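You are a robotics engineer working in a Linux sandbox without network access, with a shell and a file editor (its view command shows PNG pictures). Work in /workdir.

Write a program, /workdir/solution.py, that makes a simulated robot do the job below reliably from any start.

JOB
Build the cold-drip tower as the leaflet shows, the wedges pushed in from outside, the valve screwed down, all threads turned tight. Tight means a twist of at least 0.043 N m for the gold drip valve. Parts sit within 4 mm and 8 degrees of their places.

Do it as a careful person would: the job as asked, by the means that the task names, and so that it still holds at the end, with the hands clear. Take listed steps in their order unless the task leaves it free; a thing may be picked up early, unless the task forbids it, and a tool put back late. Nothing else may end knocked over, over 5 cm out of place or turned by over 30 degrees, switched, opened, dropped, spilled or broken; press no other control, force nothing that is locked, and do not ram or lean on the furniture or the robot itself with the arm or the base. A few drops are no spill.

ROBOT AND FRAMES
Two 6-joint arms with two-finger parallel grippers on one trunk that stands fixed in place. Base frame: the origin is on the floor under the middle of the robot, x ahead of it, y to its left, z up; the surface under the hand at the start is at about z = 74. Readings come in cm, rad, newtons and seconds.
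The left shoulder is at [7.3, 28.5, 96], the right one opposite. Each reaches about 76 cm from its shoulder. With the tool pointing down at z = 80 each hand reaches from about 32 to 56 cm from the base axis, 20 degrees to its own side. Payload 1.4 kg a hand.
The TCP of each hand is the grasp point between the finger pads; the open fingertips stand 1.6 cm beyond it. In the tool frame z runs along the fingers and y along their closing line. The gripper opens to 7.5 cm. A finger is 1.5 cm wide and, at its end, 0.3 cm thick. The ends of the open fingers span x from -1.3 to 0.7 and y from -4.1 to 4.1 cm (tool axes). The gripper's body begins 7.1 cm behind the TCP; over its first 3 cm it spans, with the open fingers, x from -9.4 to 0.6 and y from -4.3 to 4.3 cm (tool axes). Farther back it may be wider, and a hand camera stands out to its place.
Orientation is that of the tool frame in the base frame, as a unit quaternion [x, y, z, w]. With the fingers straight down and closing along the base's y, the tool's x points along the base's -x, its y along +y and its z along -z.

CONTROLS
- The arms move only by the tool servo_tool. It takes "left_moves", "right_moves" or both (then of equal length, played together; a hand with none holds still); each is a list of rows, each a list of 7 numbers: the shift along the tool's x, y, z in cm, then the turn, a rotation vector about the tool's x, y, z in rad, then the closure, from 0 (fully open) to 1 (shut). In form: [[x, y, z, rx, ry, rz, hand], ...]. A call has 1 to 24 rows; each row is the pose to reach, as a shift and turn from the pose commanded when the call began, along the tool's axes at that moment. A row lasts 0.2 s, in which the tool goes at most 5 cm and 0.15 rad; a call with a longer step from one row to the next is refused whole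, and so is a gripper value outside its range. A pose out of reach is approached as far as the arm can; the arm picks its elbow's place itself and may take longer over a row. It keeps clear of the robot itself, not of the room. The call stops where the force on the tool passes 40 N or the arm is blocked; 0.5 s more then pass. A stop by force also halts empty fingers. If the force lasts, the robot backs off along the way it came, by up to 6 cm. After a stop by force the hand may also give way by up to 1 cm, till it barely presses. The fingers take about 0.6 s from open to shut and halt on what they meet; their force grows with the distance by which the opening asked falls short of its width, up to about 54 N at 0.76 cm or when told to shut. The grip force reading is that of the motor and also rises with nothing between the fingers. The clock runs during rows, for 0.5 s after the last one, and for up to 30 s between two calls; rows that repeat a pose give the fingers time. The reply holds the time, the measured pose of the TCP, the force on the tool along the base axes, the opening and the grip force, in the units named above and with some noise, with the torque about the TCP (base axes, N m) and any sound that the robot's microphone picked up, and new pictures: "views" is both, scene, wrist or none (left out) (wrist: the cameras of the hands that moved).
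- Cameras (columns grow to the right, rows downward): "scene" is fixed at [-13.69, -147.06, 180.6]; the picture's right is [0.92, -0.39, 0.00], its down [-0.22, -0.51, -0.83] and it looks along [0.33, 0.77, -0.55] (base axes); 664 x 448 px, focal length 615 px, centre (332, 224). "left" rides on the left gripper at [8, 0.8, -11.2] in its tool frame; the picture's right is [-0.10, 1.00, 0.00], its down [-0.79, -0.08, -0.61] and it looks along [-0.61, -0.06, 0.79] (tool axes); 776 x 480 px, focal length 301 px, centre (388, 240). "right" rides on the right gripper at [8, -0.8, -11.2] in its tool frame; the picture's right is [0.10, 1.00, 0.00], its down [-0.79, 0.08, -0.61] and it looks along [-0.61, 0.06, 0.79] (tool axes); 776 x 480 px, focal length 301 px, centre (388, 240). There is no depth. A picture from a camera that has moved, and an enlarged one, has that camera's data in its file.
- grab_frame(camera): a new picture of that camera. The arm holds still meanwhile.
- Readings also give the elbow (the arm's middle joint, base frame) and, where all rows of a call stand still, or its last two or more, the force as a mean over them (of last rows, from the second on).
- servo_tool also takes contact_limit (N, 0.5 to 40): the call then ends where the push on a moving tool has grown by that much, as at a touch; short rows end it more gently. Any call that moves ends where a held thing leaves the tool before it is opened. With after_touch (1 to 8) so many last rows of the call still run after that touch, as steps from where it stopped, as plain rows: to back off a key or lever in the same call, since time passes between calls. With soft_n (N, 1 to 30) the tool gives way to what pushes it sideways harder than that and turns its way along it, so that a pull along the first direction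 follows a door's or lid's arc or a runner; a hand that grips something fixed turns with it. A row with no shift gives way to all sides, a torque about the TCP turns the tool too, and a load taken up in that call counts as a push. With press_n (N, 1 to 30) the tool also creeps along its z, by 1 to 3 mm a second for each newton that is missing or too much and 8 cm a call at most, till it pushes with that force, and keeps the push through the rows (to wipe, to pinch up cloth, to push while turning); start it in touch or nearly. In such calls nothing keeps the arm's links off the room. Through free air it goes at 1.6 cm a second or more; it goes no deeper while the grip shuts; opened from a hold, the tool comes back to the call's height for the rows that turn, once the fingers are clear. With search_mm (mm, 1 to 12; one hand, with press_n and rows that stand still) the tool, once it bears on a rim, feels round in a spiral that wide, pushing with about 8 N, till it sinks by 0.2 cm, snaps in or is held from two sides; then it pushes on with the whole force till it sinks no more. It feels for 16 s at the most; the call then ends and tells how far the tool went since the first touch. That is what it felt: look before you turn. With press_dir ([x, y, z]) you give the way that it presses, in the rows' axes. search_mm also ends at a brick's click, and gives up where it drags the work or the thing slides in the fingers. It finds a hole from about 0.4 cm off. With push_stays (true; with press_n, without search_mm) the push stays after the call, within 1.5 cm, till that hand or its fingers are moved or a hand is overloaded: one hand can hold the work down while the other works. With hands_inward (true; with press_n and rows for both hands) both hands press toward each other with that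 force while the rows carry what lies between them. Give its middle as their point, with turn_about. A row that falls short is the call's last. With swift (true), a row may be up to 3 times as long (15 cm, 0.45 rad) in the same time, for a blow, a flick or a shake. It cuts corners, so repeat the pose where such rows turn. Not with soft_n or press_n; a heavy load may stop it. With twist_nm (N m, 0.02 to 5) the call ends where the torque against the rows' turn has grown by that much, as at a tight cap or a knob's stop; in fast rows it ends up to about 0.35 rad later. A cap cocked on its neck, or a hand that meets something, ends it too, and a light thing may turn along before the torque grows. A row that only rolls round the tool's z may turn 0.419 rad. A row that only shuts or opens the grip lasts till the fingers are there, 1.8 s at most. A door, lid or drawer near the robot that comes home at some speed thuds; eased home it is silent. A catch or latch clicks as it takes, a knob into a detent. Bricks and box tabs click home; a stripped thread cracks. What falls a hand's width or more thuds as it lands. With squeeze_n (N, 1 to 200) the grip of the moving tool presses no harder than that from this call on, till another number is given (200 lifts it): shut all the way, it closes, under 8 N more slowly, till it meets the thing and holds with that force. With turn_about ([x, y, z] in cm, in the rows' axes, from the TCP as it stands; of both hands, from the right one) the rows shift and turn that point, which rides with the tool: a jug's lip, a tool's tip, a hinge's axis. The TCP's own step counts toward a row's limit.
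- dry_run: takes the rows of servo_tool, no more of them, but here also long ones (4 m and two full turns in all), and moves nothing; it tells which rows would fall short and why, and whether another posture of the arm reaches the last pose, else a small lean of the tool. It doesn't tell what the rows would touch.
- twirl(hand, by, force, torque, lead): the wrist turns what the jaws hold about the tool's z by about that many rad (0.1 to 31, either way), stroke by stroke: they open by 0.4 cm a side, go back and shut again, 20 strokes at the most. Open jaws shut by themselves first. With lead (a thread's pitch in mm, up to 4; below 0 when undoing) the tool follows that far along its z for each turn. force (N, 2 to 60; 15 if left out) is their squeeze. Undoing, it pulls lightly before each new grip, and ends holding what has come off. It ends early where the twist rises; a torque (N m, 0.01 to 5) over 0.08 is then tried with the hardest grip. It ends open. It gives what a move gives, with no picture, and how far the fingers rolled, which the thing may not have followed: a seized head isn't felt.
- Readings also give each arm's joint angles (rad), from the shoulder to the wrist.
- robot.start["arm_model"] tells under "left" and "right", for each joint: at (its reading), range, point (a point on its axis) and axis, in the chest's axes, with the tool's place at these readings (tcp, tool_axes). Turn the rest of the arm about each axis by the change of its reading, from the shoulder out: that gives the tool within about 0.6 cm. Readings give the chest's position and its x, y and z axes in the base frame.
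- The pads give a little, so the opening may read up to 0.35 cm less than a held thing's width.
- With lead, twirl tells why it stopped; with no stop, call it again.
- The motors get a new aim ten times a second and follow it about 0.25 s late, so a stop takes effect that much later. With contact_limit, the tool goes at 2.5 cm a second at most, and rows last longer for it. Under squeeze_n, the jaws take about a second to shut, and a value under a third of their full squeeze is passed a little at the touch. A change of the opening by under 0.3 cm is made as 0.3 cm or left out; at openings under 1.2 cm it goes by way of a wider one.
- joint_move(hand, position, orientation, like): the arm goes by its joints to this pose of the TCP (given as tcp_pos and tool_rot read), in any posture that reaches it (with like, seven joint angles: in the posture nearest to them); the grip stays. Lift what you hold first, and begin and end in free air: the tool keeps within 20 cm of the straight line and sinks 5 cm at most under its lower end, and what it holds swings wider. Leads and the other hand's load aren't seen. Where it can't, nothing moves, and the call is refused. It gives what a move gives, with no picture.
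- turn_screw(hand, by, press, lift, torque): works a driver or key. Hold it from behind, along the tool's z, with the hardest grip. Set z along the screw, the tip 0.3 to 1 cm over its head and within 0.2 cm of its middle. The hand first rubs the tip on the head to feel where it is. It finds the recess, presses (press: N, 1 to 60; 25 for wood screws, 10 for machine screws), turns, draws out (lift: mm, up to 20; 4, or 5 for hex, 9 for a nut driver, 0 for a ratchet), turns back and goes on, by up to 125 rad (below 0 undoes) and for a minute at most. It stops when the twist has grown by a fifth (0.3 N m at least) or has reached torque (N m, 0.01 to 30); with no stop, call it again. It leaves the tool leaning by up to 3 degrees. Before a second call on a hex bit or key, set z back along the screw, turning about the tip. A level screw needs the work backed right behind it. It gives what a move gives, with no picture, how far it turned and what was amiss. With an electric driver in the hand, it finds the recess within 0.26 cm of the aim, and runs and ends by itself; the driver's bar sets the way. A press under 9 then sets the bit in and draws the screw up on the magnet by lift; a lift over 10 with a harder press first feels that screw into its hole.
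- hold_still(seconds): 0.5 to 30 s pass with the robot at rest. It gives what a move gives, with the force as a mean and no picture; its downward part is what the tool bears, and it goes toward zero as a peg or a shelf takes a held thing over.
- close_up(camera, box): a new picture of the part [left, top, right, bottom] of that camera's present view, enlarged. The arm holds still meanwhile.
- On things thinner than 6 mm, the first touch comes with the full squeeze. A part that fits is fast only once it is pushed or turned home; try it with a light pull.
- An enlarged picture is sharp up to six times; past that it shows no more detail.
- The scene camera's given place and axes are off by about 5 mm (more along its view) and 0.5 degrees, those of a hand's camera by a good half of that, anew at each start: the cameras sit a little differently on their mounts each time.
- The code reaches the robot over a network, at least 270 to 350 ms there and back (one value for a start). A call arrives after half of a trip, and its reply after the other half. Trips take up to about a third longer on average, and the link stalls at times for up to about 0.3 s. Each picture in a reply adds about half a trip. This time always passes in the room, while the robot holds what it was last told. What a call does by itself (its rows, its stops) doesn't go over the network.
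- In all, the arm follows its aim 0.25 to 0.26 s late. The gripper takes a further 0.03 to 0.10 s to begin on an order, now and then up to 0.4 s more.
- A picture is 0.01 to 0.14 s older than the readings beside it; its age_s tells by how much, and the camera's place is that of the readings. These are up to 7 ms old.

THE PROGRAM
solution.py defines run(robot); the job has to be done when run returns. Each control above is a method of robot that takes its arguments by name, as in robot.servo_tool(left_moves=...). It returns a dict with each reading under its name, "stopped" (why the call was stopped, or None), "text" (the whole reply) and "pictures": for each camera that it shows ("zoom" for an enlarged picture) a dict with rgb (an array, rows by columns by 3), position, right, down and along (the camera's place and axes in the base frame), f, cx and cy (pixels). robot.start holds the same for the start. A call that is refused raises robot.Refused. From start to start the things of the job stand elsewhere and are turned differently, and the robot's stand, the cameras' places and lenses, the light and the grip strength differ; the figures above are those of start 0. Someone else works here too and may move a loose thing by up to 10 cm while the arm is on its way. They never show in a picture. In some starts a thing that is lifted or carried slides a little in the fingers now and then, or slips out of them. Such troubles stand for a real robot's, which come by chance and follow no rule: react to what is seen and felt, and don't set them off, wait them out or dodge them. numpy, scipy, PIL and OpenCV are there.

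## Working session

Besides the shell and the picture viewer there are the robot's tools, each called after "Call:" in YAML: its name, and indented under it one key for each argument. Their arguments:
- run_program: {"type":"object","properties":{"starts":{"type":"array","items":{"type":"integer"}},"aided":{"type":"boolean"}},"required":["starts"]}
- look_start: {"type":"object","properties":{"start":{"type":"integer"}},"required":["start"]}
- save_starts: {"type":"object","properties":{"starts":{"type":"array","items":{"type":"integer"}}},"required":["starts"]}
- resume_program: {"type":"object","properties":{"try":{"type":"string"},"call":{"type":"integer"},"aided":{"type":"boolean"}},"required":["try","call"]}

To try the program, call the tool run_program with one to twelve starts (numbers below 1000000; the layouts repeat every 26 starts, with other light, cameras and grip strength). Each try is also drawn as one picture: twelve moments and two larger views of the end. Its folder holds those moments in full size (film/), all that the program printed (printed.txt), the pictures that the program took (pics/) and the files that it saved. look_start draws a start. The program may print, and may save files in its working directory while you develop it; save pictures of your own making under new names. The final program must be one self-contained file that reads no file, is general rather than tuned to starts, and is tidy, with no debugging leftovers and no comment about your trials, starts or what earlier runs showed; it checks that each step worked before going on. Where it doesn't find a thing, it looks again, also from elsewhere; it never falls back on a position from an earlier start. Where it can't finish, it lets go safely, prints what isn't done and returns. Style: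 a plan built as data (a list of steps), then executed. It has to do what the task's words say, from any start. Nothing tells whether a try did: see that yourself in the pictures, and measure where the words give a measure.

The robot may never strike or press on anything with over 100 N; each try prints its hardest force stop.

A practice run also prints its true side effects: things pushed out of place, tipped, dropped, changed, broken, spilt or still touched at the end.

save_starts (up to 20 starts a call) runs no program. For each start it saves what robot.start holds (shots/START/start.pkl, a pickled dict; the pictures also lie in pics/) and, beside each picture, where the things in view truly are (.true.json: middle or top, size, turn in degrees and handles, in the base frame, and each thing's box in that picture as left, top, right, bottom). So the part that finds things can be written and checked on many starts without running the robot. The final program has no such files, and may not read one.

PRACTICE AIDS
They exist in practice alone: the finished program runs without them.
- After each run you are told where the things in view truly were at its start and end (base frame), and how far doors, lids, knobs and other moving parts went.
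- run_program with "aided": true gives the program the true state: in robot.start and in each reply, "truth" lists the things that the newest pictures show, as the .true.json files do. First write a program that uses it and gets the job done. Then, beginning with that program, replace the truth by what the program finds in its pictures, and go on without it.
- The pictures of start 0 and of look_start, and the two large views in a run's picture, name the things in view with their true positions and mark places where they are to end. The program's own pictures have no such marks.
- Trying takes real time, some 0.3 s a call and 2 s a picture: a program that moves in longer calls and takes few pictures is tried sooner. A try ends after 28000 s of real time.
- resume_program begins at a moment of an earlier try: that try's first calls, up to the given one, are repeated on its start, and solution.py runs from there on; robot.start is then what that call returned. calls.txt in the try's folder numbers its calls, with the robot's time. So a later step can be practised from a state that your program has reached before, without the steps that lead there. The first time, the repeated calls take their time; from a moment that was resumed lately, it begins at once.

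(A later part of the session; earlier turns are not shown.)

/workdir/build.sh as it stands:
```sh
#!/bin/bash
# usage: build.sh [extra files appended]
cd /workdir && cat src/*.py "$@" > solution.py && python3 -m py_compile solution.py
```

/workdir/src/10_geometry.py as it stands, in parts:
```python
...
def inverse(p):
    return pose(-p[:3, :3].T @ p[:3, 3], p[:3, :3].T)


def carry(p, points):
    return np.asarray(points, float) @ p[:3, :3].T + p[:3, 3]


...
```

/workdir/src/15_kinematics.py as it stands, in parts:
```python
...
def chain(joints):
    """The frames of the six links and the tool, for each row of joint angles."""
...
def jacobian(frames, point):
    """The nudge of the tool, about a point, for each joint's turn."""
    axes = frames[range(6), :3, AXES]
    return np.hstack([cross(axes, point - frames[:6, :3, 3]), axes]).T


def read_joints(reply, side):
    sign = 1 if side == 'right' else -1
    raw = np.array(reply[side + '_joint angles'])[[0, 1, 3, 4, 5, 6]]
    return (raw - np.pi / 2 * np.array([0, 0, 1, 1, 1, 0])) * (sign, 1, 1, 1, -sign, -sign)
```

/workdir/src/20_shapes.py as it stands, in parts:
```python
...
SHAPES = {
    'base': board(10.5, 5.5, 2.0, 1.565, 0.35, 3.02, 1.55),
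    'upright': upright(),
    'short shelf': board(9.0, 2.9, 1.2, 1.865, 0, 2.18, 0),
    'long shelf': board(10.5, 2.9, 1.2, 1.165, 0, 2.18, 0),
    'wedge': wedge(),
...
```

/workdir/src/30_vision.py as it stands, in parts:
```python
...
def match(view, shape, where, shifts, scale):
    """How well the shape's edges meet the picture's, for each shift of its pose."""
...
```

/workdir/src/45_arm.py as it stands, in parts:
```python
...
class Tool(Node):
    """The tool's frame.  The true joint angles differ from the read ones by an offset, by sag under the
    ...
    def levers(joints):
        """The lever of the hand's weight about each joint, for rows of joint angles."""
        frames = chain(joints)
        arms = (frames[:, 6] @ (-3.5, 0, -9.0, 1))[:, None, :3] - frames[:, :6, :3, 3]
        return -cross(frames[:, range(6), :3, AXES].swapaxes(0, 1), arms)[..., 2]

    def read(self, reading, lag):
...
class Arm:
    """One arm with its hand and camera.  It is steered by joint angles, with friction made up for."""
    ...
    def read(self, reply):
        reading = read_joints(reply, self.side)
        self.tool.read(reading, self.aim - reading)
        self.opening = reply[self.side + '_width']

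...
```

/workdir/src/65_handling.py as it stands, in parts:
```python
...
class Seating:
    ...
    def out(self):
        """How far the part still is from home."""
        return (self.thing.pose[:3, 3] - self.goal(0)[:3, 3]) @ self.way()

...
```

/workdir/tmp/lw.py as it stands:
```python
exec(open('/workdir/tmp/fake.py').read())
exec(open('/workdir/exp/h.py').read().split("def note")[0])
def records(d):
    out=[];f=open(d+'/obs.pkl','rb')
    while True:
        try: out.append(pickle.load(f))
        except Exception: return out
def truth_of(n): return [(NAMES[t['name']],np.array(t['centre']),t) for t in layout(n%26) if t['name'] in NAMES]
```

```bash
cd /workdir && cat > tmp/f3.py <<'E'
exec(open('/workdir/tmp/lw.py').read())
import re
np.set_printoptions(precision=2,suppress=True,linewidth=170)
data={}
for run in sys.argv[1:]:
    d='/workdir/runs/'+run;A=records(d);R=[r for r in A if r[0]=='call'];spans=[]
    for l in open(d+'/log.txt'):
        m=re.match(r'\s*(\d+) .*PICK (.*) (left|right) cost',l)
        if m: cur=[m[2],m[3]]
        if '  held' in l: spans.append(cur+[int(l.split()[0])-2,10**6])
        if '  check' in l: spans[-1][3]=int(l.split()[0])-10
    for a,b in zip(R,R[1:]):
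        for side,s in enumerate(('left','right')):
            if b[2]!='servo_tool' or np.abs(a[5][side]-b[5][side]).max()<1e-4: continue
            q0,q1=read_joints(a[4],s),read_joints(b[4],s);sp=[x for x in spans if x[1]==s and x[2]<=b[1]<=x[3]];kind=sp[0][0] if sp else None
            if not sp and any(x[1]==s and x[3]<b[1]<x[3]+8 for x in spans): continue
            F=chain(q1)[0];c=F[6][:3,3]
            if kind:
                O=[r for r in A if r[0]=='obs' and r[2]==kind and abs(r[1]-b[1])<12 and r[3]];
                if not O: continue
                o=min(O,key=lambda r:abs(r[1]-b[1]-1)+np.linalg.norm(carry(r[6][0],SHAPES[kind].middle)-[x for x in R if x[1]<r[1]][-1][6][side][:3,3]));T=[x for x in R if x[1]<o[1]][-1][6][side];c=carry(F[6]@inverse(T)@o[6][0],SHAPES[kind].middle)
            lev=-jacobian(F,c)[2];D=q1-q0;band=np.array([6,-.5,6,11.5,12.5,12])+Arm.DRAG_PER_LEVER*1e3*np.abs(Tool.levers(q1)[0]);res=(b[5][side]-q1)*1e3-band*np.sign(D)
            for j in range(1,6):
                if abs(D[j])>.006: data.setdefault(kind,[]).append((j,lev[j],np.sign(D[j]),res[j]))
for k,v in data.items():
    v=np.array(v);out=[]
    for js,kp in (((1,2),80),((3,4,5),10)):
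        m=np.isin(v[:,0],js);A=np.c_[-v[m,1]*10/kp,v[m,2]];y=v[m,3];wt=np.ones(len(y))
        for _ in range(8): c=np.linalg.lstsq(A*wt[:,None],y*wt,rcond=None)[0];r=y-A@c;wt=1/np.sqrt(1+(r/6)**2)
        out.append('W %.2f N extra band %.1f mad %.1f n%d'%(*c,1.48*np.median(np.abs(r)),m.sum()))
    print('%-14s'%k,' | '.join(out))
E
python3 tmp/f3.py 025_start0 025_start1 023_start1
```

```text
None           W 0.72 N extra band 2.0 mad 4.7 n375 | W 0.15 N extra band 0.7 mad 4.2 n536
base           W 3.44 N extra band 3.3 mad 3.6 n10 | W 2.56 N extra band -0.1 mad 4.2 n11
upright        W 0.95 N extra band 0.6 mad 6.0 n80 | W 0.79 N extra band 0.2 mad 4.3 n115
dish           W -0.37 N extra band 4.3 mad 9.5 n73 | W 0.40 N extra band 1.4 mad 4.7 n148
carafe         W 1.21 N extra band 2.7 mad 3.3 n24 | W 0.73 N extra band 0.9 mad 4.1 n35
collar         W 0.85 N extra band 2.0 mad 4.5 n15 | W 0.46 N extra band -0.2 mad 2.4 n22
short shelf    W 0.95 N extra band -0.7 mad 3.6 n25 | W 0.64 N extra band 3.0 mad 2.2 n23
brewing glass  W 1.81 N extra band 1.3 mad 1.8 n8 | W 0.35 N extra band 2.4 mad 4.5 n11
basket         W 2.09 N extra band 2.3 mad 2.9 n10 | W -0.07 N extra band 1.8 mad 2.3 n16
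spreader       W 0.82 N extra band 3.5 mad 5.1 n12 | W 0.25 N extra band 0.6 mad 5.4 n14
long shelf     W 1.54 N extra band -1.4 mad 6.2 n11 | W 0.53 N extra band 0.7 mad 4.9 n13
```

```bash
cd /workdir && python3 tmp/ov.py 025_start0 817 819 474 589 643 697; cat > tmp/f4.py <<'E'
exec(open('/workdir/tmp/lw.py').read())
S={}
for run in sys.argv[1:]:
    for r in records('/workdir/runs/'+run):
        if r[0]=='obs' and r[3] is not None: S.setdefault(r[2],[]).append(r[6][2])
for k,v in S.items(): print('%-14s'%k,len(v),np.round(np.percentile(v,[0,2,10,50,90]),2))
E
python3 tmp/f4.py 025_start0 023_start1
```

```text
base           284 [0.2  0.72 0.78 0.92 1.  ]
stand          23 [0.77 0.78 0.81 0.88 0.96]
dish           171 [0.4  0.6  0.72 0.94 0.96]
valve          10 [0.68 0.69 0.7  0.82 0.88]
collar         30 [0.59 0.63 0.68 0.85 0.95]
lid            13 [0.58 0.61 0.71 0.79 0.91]
spreader       29 [0.67 0.69 0.75 0.84 0.95]
upright        306 [0.17 0.56 0.81 0.94 1.  ]
rack           32 [0.81 0.83 0.88 0.98 1.  ]
long shelf     59 [0.58 0.69 0.77 0.86 0.97]
short shelf    109 [0.53 0.58 0.63 0.87 0.98]
wedge          33 [0.43 0.44 0.59 0.9  0.98]
basket         53 [0.53 0.53 0.61 0.75 0.82]
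carafe         61 [0.52 0.68 0.75 0.85 0.94]
brewing glass  41 [0.42 0.44 0.51 0.61 0.75]
rest           5 [0.6  0.61 0.64 0.78 0.97]
```

View /workdir/tmp/v.png

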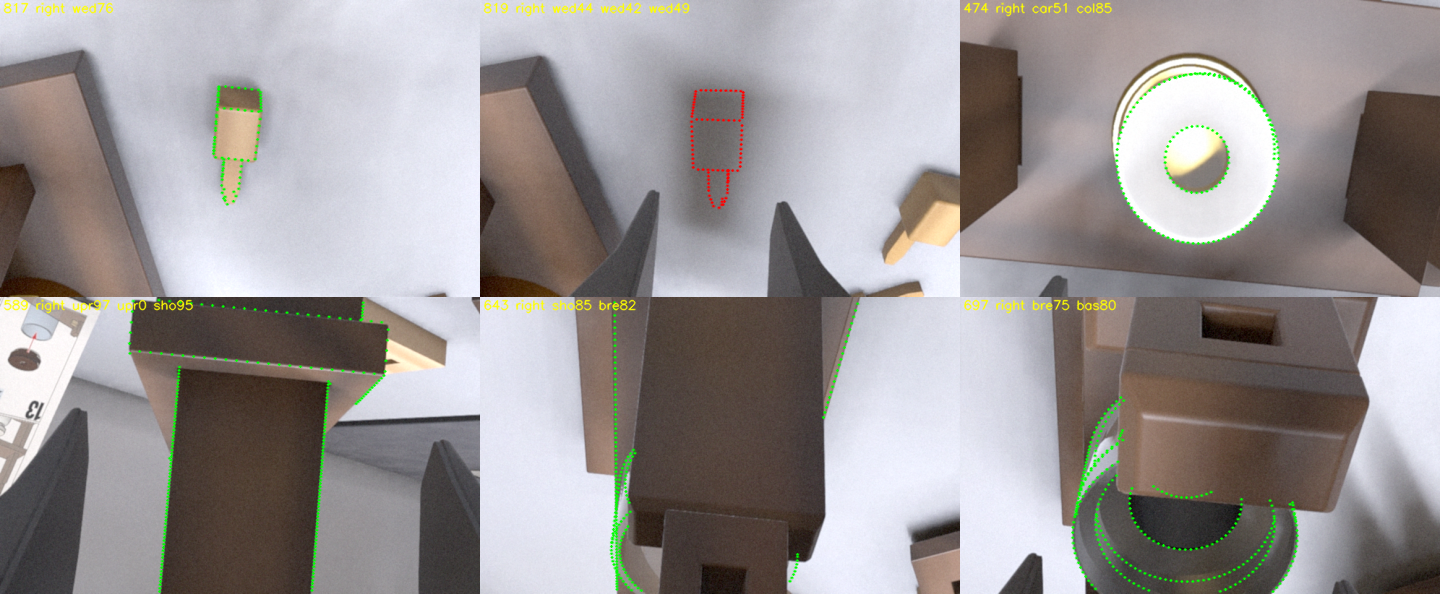

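```bash
cd /workdir && wc -l src/*.py && ./build.sh exp/h.py
```

```text
   110 src/10_geometry.py
    54 src/15_kinematics.py
   211 src/20_shapes.py
   197 src/30_vision.py
   124 src/35_finding.py
   107 src/40_belief.py
   253 src/45_arm.py
    98 src/50_planning.py
   129 src/52_grasps.py
   232 src/55_world.py
    76 src/60_hands.py
   301 src/65_handling.py
    65 src/70_site.py
    75 src/75_jobs.py
    41 src/90_plan.py
  2073 total
```

```bash
cd /workdir && cat src/00*.py src/10_geometry.py src/15_kinematics.py src/20_shapes.py
```

```text
"""Builds the cold-drip tower of the leaflet with two soft arms.

Every part has an edge model that is fitted to the pictures of the hand cameras.  The fits calibrate
the arms, find the parts and steer each part into its seat.  Lengths are in cm and angles in rad.
"""
import itertools
from collections import namedtuple

import cv2
import numpy as np
from scipy.linalg import block_diag
from scipy.spatial.distance import cdist
from scipy.spatial.transform import Rotation

cv2.setNumThreads(1)

TABLE = 74.0
X, Y, Z = np.eye(3)
DEG = np.pi / 180


# ---------------------------------------------------------------- geometry

def unit(v):
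    return v / (np.linalg.norm(v, axis=-1, keepdims=True) + 1e-12)


def skew(v):
    return np.array([[0, -v[2], v[1]], [v[2], 0, -v[0]], [-v[1], v[0], 0.0]])


def cross(a, b):
    return a[..., [1, 2, 0]] * b[..., [2, 0, 1]] - a[..., [2, 0, 1]] * b[..., [1, 2, 0]]


def turn(vector):
    """The rotation matrix of a rotation vector."""
    return cv2.Rodrigues(np.asarray(vector, float))[0]


def turn_of(matrix):
    """The rotation vector of a rotation matrix."""
    axis = np.array([matrix[2, 1] - matrix[1, 2], matrix[0, 2] - matrix[2, 0], matrix[1, 0] - matrix[0, 1]]) / 2
    sine, cosine = np.linalg.norm(axis), (matrix[0, 0] + matrix[1, 1] + matrix[2, 2] - 1) / 2
    if cosine < -0.99:
        return Rotation.from_matrix(matrix).as_rotvec()
    return axis * (np.arctan2(sine, cosine) / sine) if sine > 1e-12 else axis


def pose(position=(0, 0, 0), rotation=None):
    result = np.eye(4)
    result[:3, 3] = position
    if rotation is not None:
        result[:3, :3] = rotation
    return result


def flat_pose(x, y, yaw=0.0, z=TABLE):
    return pose((x, y, z), turn(Z * yaw))


def inverse(p):
    return pose(-p[:3, :3].T @ p[:3, 3], p[:3, :3].T)


def carry(p, points):
    return np.asarray(points, float) @ p[:3, :3].T + p[:3, 3]


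def shifted(p, shift):
    return pose(p[:3, 3] + shift, p[:3, :3])


def nudged(p, step):
    """The pose shifted by step[:3] and turned about its origin by step[3:], in the outer axes."""
    return pose(p[:3, 3] + step[:3], turn(step[3:]) @ p[:3, :3])


def difference(goal, start):
    """The step that nudges start onto goal."""
    return np.concatenate([goal[:3, 3] - start[:3, 3], turn_of(goal[:3, :3] @ start[:3, :3].T)])


def about(point, vector):
    """The motion that turns by a rotation vector about a point."""
    rotation = turn(vector)
    return pose(point - rotation @ point, rotation)


def yaw_of(p):
    return np.arctan2(p[1, 0], p[0, 0])


def lean_of(p):
    return np.arccos(np.clip(p[2, 2], -1, 1))


def wrap(angle, period=2 * np.pi):
    return (angle + period / 2) % period - period / 2


def swing(a, b):
    """The smallest rotation vector that takes direction a to direction b."""
    axis = cross(a, b)
    return unit(axis) * np.arctan2(np.linalg.norm(axis), a @ b)


def tool_axes(heading, tilt):
    """Fingers that close level and point down, then tilted toward the heading."""
    return turn(Z * heading) @ turn(-Y * tilt) @ np.diag([-1.0, 1.0, -1.0])


# ---------------------------------------------------------------- kinematics of an arm, from its shoulder

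AXES = (2, 1, 1, 1, 0, 2)
LINKS = np.array([(0, 0, 0), (2.01, 0, 0), (0, 0, 26.4), (24.49, 0, 6.0), (0, 0, -7.38), (0, 0, 0)])
FLANGE = pose((-4.405, 0, -16.645), np.diag([-1.0, 1.0, -1.0]))
LOWEST = np.array([-2.5, -1.536, -1.536, -3.107, -1.536, -2.059])
HIGHEST = np.array([2.5, 2.059, 1.483, -0.035, 1.536, 2.059])


def chain(joints):
    """The frames of the six links and the tool, for each row of joint angles."""
    joints = np.reshape(joints, (-1, 6))
    frames = np.tile(np.eye(4), (len(joints), 7, 1, 1))
    frames[:, :6, :3, 3], frames[:, 6] = LINKS, FLANGE
    cosine, sine = np.cos(joints), np.sin(joints)
    for i, axis in enumerate(AXES):
        a, b = (axis + 1) % 3, (axis + 2) % 3
        frames[:, i, a, a] = frames[:, i, b, b] = cosine[:, i]
        frames[:, i, b, a], frames[:, i, a, b] = sine[:, i], -sine[:, i]
    for i in range(1, 7):
        frames[:, i] = frames[:, i - 1] @ frames[:, i]
    return frames


def joints_for(tools):
    """The joint angles, elbow up, for tool poses; not numbers where a pose is beyond the arm's length."""
    wrist = tools @ inverse(FLANGE)
    bearing = np.arctan2(wrist[..., 1, 3], wrist[..., 0, 3])
    cosine, sine = np.cos(bearing)[..., None], np.sin(bearing)[..., None]
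    onward = cosine * wrist[..., 0, :] + sine * wrist[..., 1, :]
    sideways = cosine * wrist[..., 1, :] - sine * wrist[..., 0, :]
    pitch = np.arctan2(onward[..., 2], wrist[..., 2, 2])
    out = onward[..., 3] - LINKS[4, 2] * np.sin(pitch) - LINKS[1, 0]
    up = wrist[..., 2, 3] - LINKS[4, 2] * np.cos(pitch)
    upper, lower, span = LINKS[2, 2], np.linalg.norm(LINKS[3]), np.hypot(out, up)
    with np.errstate(invalid='ignore'):
        shoulder = np.arctan2(out, up) - np.arccos((upper ** 2 + span ** 2 - lower ** 2) / (2 * upper * span))
        elbow = np.arccos((span ** 2 - upper ** 2 - lower ** 2) / (2 * upper * lower)) - np.arctan2(LINKS[3, 0], LINKS[3, 2])
    return np.stack([bearing, shoulder, elbow, pitch - shoulder - elbow, -np.arcsin(np.clip(sideways[..., 2], -1, 1)),
                     np.arctan2(sideways[..., 0], sideways[..., 1])], -1)


def jacobian(frames, point):
    """The nudge of the tool, about a point, for each joint's turn."""
    axes = frames[range(6), :3, AXES]
    return np.hstack([cross(axes, point - frames[:6, :3, 3]), axes]).T


def read_joints(reply, side):
    sign = 1 if side == 'right' else -1
    raw = np.array(reply[side + '_joint angles'])[[0, 1, 3, 4, 5, 6]]
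    return (raw - np.pi / 2 * np.array([0, 0, 1, 1, 1, 0])) * (sign, 1, 1, 1, -sign, -sign)


# ---------------------------------------------------------------- models of the things

class Shape:
    """A solid of boxes and one profile turned about z, with the edges that a camera can see on it."""
    SPACING = 0.08

    def __init__(self, boxes=(), profile=(), lines=(), rings=(), clear=False):
        self.boxes = np.array(boxes, float).reshape(-1, 3, 2)
        self.profile = np.array(profile, float).reshape(-1, 2)
        self.clear, self.rings = clear, rings
        self.round = not len(self.boxes)
        points, tangents = [], []
        for a, b in np.array(lines, float).reshape(-1, 2, 3):
            count = max(2, int(np.linalg.norm(b - a) / self.SPACING) - 1)
            points.append(a + np.outer(np.arange(1, count + 1) / (count + 1), b - a))
            tangents.append(np.tile(unit(b - a), (count, 1)))
        for radius, height in rings:
            a = np.linspace(0, 2 * np.pi, int(2 * np.pi * radius / self.SPACING), endpoint=False)
            points.append(np.column_stack([radius * np.cos(a), radius * np.sin(a), 0 * a + height]))
            tangents.append(np.column_stack([-np.sin(a), np.cos(a), 0 * a]))
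        self.points, self.tangents = np.vstack(points), np.vstack(tangents)
        self.labels = np.concatenate([np.full(len(p), i) for i, p in enumerate(points)])
        self.walls = np.hstack([self.profile, np.roll(self.profile, -1, axis=0)])
        self.walls = self.walls[self.walls[:, 0] + self.walls[:, 2] > 0]
        low, high = self.points.min(0), self.points.max(0)
        if self.round:
            high = np.array([*[self.profile[:, 0].max()] * 2, self.profile[:, 1].max()])
            low = np.array([-high[0], -high[0], self.profile[:, 1].min()])
        self.low, self.high = low, high
        self.middle, self.radius = (low + high) / 2, np.linalg.norm(high - low) / 2
        self.corners = np.array(list(itertools.product(*zip(low, high))))
        self.drums = np.array([(max(r0, r1), z0, z1) for r0, z0, r1, z1 in self.walls if z1 > z0 and self.round]).reshape(-1, 3)
        self.hull, self.pieces = self.points[::9], [np.array(list(itertools.product(*part))) for part in self.boxes]
        if self.round:
            a = np.arange(12) * np.pi / 6
            self.pieces = [np.vstack([np.column_stack([r * np.cos(a), r * np.sin(a), 0 * a + z]) for r, z in wall.reshape(2, 2)])
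                           for wall in self.walls if wall[3] > wall[1]]
            self.hull = np.vstack(self.pieces)

    def distance(self, points):
        """How far points (in the shape's frame) lie outside the solid, with turned parts taken as filled."""
        if self.round:
            radius, low, high = self.drums.T
            beyond = np.stack([np.hypot(points[:, :1], points[:, 1:2]) - radius,
                               np.abs(points[:, 2:] - (low + high) / 2) - (high - low) / 2], -1)
        else:
            beyond = np.abs(points[:, None] - self.boxes.mean(2)) - (self.boxes[..., 1] - self.boxes[..., 0]) / 2
        return (np.sqrt((np.maximum(beyond, 0) ** 2).sum(2)) + np.minimum(beyond.max(2), 0)).min(1)

    def outline(self, eye):
        """Points and tangents of the lines along which the outer turned walls end, seen from the eye."""
        points, tangents = [np.zeros((0, 3))], [np.zeros((0, 3))]
        reach, bearing, before = np.hypot(eye[0], eye[1]) + 1e-9, np.arctan2(eye[1], eye[0]), None
        for r0, z0, r1, z1 in self.walls[:self.walls[:, 3].argmax() + 2] if self.round else ():
            cosine = (r0 + (r1 - r0) * (eye[2] - z0) / (max(z1 - z0, 1e-6))) / reach
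            angle = np.arccos(np.clip(cosine, -1, 1))
            count = int(np.hypot(r1 - r0, z1 - z0) / self.SPACING) - 1
            for side in (-1, 1):
                if count >= 3 and abs(cosine) < 0.95:
                    a = bearing + side * angle
                    start, end = (np.array([r * np.cos(a), r * np.sin(a), z]) for r, z in ((r0, z0), (r1, z1)))
                    points.append(start + np.outer(np.arange(1, count + 1) / (count + 1), end - start))
                    tangents.append(np.tile(unit(end - start), (count, 1)))
                if before is not None and (r0, z0) not in self.rings and r0 > 0:
                    a = bearing + side * np.arange(before, angle, self.SPACING / r0)
                    points.append(np.column_stack([r0 * np.cos(a), r0 * np.sin(a), 0 * a + z0]))
                    tangents.append(np.column_stack([-np.sin(a), np.cos(a), 0 * a]))
            before = angle
        return np.vstack(points), np.vstack(tangents)

    def hides(self, points, eye):
        """Which of the points (in the shape's frame) the solid hides from the eye."""
        hidden = np.zeros(len(points), bool)
        if self.clear:
            return hidden
        ray = unit(eye - points) + 1e-9
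        length = np.linalg.norm(eye - points, axis=1)[:, None]
        if len(self.boxes):
            ends = (self.boxes[None] - points[:, None, :, None]) / ray[:, None, :, None]
            near = np.minimum(ends[..., 0], ends[..., 1]).max(2)
            far = np.maximum(ends[..., 0], ends[..., 1]).min(2)
            hidden |= (np.minimum(far, length) - np.maximum(near, 0) > 0.06).any(1)
        if len(self.walls):
            r0, z0, r1, z1 = self.walls.T
            (px, py, pz), (dx, dy, dz) = points.T[:, :, None], ray.T[:, :, None]
            level = z0 == z1
            t = (z0[level] - pz) / dz
            radius = np.hypot(px + t * dx, py + t * dy)
            hidden |= ((t > 0.06) & (t < length) & ((radius - r0[level]) * (radius - r1[level]) < 0)).any(1)
            r0, z0, r1, z1 = self.walls[~level].T
            slope = (r1 - r0) / (z1 - z0)
            radius = r0 + slope * (pz - z0)
            a = dx ** 2 + dy ** 2 - (slope * dz) ** 2 + 1e-12
            b = px * dx + py * dy - radius * slope * dz
            root = b ** 2 - a * (px ** 2 + py ** 2 - radius ** 2)
            for sign in (-1, 1):
                t = (sign * np.sqrt(np.abs(root)) - b) / a
                z = pz + t * dz
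                hidden |= ((root > 1e-3) & (t > 0.06) & (t < length) & ((z - z0) * (z - z1) < 0)).any(1)
        return hidden


def loop(points):
    return list(zip(points, points[1:] + points[:1]))


def frame_lines(x0, x1, y, z):
    return loop([(x0, -y, z), (x1, -y, z), (x1, y, z), (x0, y, z)])


def post_lines(x0, x1, y, z0, z1):
    return [((x, side, z0), (x, side, z1)) for x in (x0, x1) for side in (-y, y)]


def box_lines(x0, x1, y, z0, z1):
    return frame_lines(x0, x1, y, z0) + frame_lines(x0, x1, y, z1) + post_lines(x0, x1, y, z0, z1)


def box(x0, x1, y, z0, z1):
    return (x0, x1), (-y, y), (z0, z1)


SLOT_AT = 7.2
SLOT_HALF = 0.67


def board(x, y, height, slot, slot_floor, hole, hole_floor):
    """A board with two slots and a round hole; floors at zero let them go right through."""
    inner, outer = SLOT_AT - SLOT_HALF, SLOT_AT + SLOT_HALF
    boxes = [((-x, x), (max(slot, hole), y), (0, height)), ((-x, x), (-y, -max(slot, hole)), (0, height))]
    lines = box_lines(-x, x, y, 0, height)
    for side in (-1, 1):
        boxes += [box(*sorted((side * hole, side * inner)), y, 0, height), box(*sorted((side * outer, side * x)), y, 0, height)]
        boxes += [((side * SLOT_AT - 1, side * SLOT_AT + 1), sorted((s * slot, s * y)), (0, height)) for s in (-1, 1)]
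        lines += frame_lines(side * inner, side * outer, slot, height) + frame_lines(side * inner, side * outer, slot, slot_floor)
    if hole_floor:
        boxes += [box(-x, x, y, 0, slot_floor), box(-hole, hole, y, 0, hole_floor)]
    wall = min(hole * 1.42, y)
    profile = [(hole, hole_floor), (wall, hole_floor), (wall, height), (hole, height)]
    return Shape(boxes, profile, lines, [(hole, height), (hole, hole_floor)])


def upright():
    t, chamfer = 0.6, 0.2
    stages = [(1.5, 0.0, 1.6), (2.5, 1.6, LOWER_SHOULDER), (1.8, LOWER_SHOULDER, UPPER_SHOULDER), (1.1, UPPER_SHOULDER, 23.8)]
    lines = post_lines(-t, t, 1.5, chamfer, 1.6) + frame_lines(-t + chamfer, t - chamfer, 1.5 - chamfer, 0)
    lines += post_lines(-t, t, 2.5, 1.6, LOWER_SHOULDER) + frame_lines(-t, t, 2.5, 1.6)
    lines += post_lines(-t, t, 1.8, LOWER_SHOULDER, UPPER_SHOULDER - chamfer) + post_lines(-t, t, 1.1, UPPER_SHOULDER, 23.8 - chamfer)
    lines += frame_lines(-t + chamfer, t - chamfer, 1.1 - chamfer, 23.8)
    for side in (-1, 1):
        lines += [((-t, side * 2.5, LOWER_SHOULDER), (t, side * 2.5, LOWER_SHOULDER))]
        lines += [((x, side * 1.8, LOWER_SHOULDER), (x, side * 2.5, LOWER_SHOULDER)) for x in (-t, t)]
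        lines += [((chamfer - t, side * (1.8 - chamfer), UPPER_SHOULDER), (t - chamfer, side * (1.8 - chamfer), UPPER_SHOULDER))]
        lines += loop([(side * t, y, z) for y, z in ((-0.44, 21.88), (0.44, 21.88), (0.44, 22.76), (-0.44, 22.76))])
    boxes = [box(-t, t, y, z0, z1 - chamfer * (z1 > 20)) for y, z0, z1 in stages]
    boxes[0] = box(-t, t, 1.5, chamfer, 1.6)
    return Shape(boxes + [box(chamfer - t, t - chamfer, 1.1 - chamfer, 0, 23.8)], lines=lines)


def wedge():
    head, pin, half, high, tip = 1.9, 2.5, 0.34, 0.7, 0.14
    plan = [(0, -half), (pin - 0.64, -half), (pin, -tip), (pin, tip), (pin - 0.64, half), (0, half)]
    lines = box_lines(0.04 - head, -0.02, 0.76, 0.04, 1.77) + [((pin, y, 0), (pin, y, high)) for y in (-tip, tip)]
    for z in (0, high):
        lines += loop([(x, y, z) for x, y in plan])[:-1]
    return Shape([box(0.04 - head, -0.02, 0.76, 0.04, 1.77), box(0, pin - 0.64, half, 0, high), box(0, pin, tip, 0, high)], lines=lines)


def shelf_rest():
    rails = [((-8.0, 8.0), (y - 0.6, y + 0.6), (0, 1.2)) for y in (-4.5, 4.5)]
    lines = [np.add(line, (0, y, 0)) for y in (-4.5, 4.5) for line in box_lines(-8.0, 8.0, 0.6, 0, 1.2)]
    return Shape(rails + [box(-1.2, 1.2, 3.9, 0, 0.4)], lines=lines + [((x, -3.9, 0.4), (x, 3.9, 0.4)) for x in (-1.2, 1.2)])


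def turned(profile, marked, clear=False):
    """A turned part; marked lists the corners of its profile that show as rings."""
    return Shape(profile=profile, rings=[profile[i] for i in marked], clear=clear)


def glass(height):
    return [(0, 0), (1.8, 0), (2.09, 2.6), (2.63, 2.6), (2.8, 2.8), (2.8, height), (2.55, height), (2.55, 2.95), (1.72, 2.95),
            (1.68, 0.4), (0, 0.4)]


LOWER_SHOULDER, UPPER_SHOULDER = 11.2, 20.7
SHAPES = {
    'base': board(10.5, 5.5, 2.0, 1.565, 0.35, 3.02, 1.55),
    'upright': upright(),
    'short shelf': board(9.0, 2.9, 1.2, 1.865, 0, 2.18, 0),
    'long shelf': board(10.5, 2.9, 1.2, 1.165, 0, 2.18, 0),
    'wedge': wedge(),
    'dish': turned([(0, 0), (2.8, 0), (2.9, 0.1), (2.9, 1.48), (2.74, 1.48), (2.66, 0.4), (0, 0.4)], (3, 4, 5)),
    'carafe': turned([(0, 0), (2.26, 0), (2.5, 0.29), (2.5, 4.06), (2.27, 4.54), (1.98, 5.14), (1.7, 5.44), (1.7, 6.2), (1.44, 6.2),
                      (1.44, 5.44), (2.3, 4.0), (2.3, 0.4), (0, 0.4)], (7, 8), clear=True),
    'collar': turned([(1.0, 0), (1.3, 0), (1.35, 0.8), (2.4, 0.86), (2.4, 1.9), (2.3, 1.9), (0.98, 1.1)], (4, 6)),
    'brewing glass': turned(glass(5.3), (1, 3, 5, 6, 8, 9), clear=True),
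    'basket': turned([(0, 0), (1.6, 0), (1.6, 2.8), (2.2, 2.8), (2.45, 3.1), (2.45, 3.84), (2.8, 3.84), (2.8, 4.7), (2.76, 4.7),
                      (2.76, 4.05), (2.3, 4.05), (2.38, 3.3), (1.51, 2.91), (1.51, 0.3), (0, 0.3)], (7, 10, 11, 12, 13)),
    'spreader': turned([(0, 0), (2.45, 0), (2.45, 0.3), (0.6, 0.3), (0.6, 0.8), (0.78, 0.9), (0.78, 1.8), (0.55, 2.0), (0, 2.0)], (2,)),
    'blue glass': turned(glass(7.5), (1, 3, 5, 6), clear=True),
    'lid': turned([(0.48, 0), (2.45, 0), (2.47, 0.72), (2.8, 0.72), (2.8, 1.63), (2.68, 1.75), (0.54, 1.75), (0.48, 1.65)], (4, 6)),
    'valve': turned([(0, 0), (0.15, 0), (0.3, 0.74), (0.3, 7.0), (0.87, 7.0), (0.87, 7.6), (1.3, 7.6), (1.3, 8.72), (0.9, 8.9), (0, 8.9)],
                    (4, 6, 7)),
    'rack': Shape([box(-7.5, 7.5, 4.0, 0, 1.95)], lines=box_lines(-7.5, 7.5, 4.0, 0, 1.95)),
    'rest': shelf_rest(),
    'leaflet': Shape([box(0, 0.3, 21.0, 0, 29.7)], lines=loop([(0, -21.0, 0), (0, 21.0, 0), (0, 21.0, 29.7), (0, -21.0, 29.7)])),
    'stand': Shape([box(-2.8, 2.8, 2.8, 0, 0.9), box(-1.29, 1.29, 1.29, 0.9, 8.15)], rings=[(0.4, 8.15)],
                   lines=box_lines(-2.8, 2.8, 2.8, 0, 0.9) + box_lines(-1.29, 1.29, 1.29, 0.9, 8.15)),
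}cat: 'src/00*.py': No such file or directory
```

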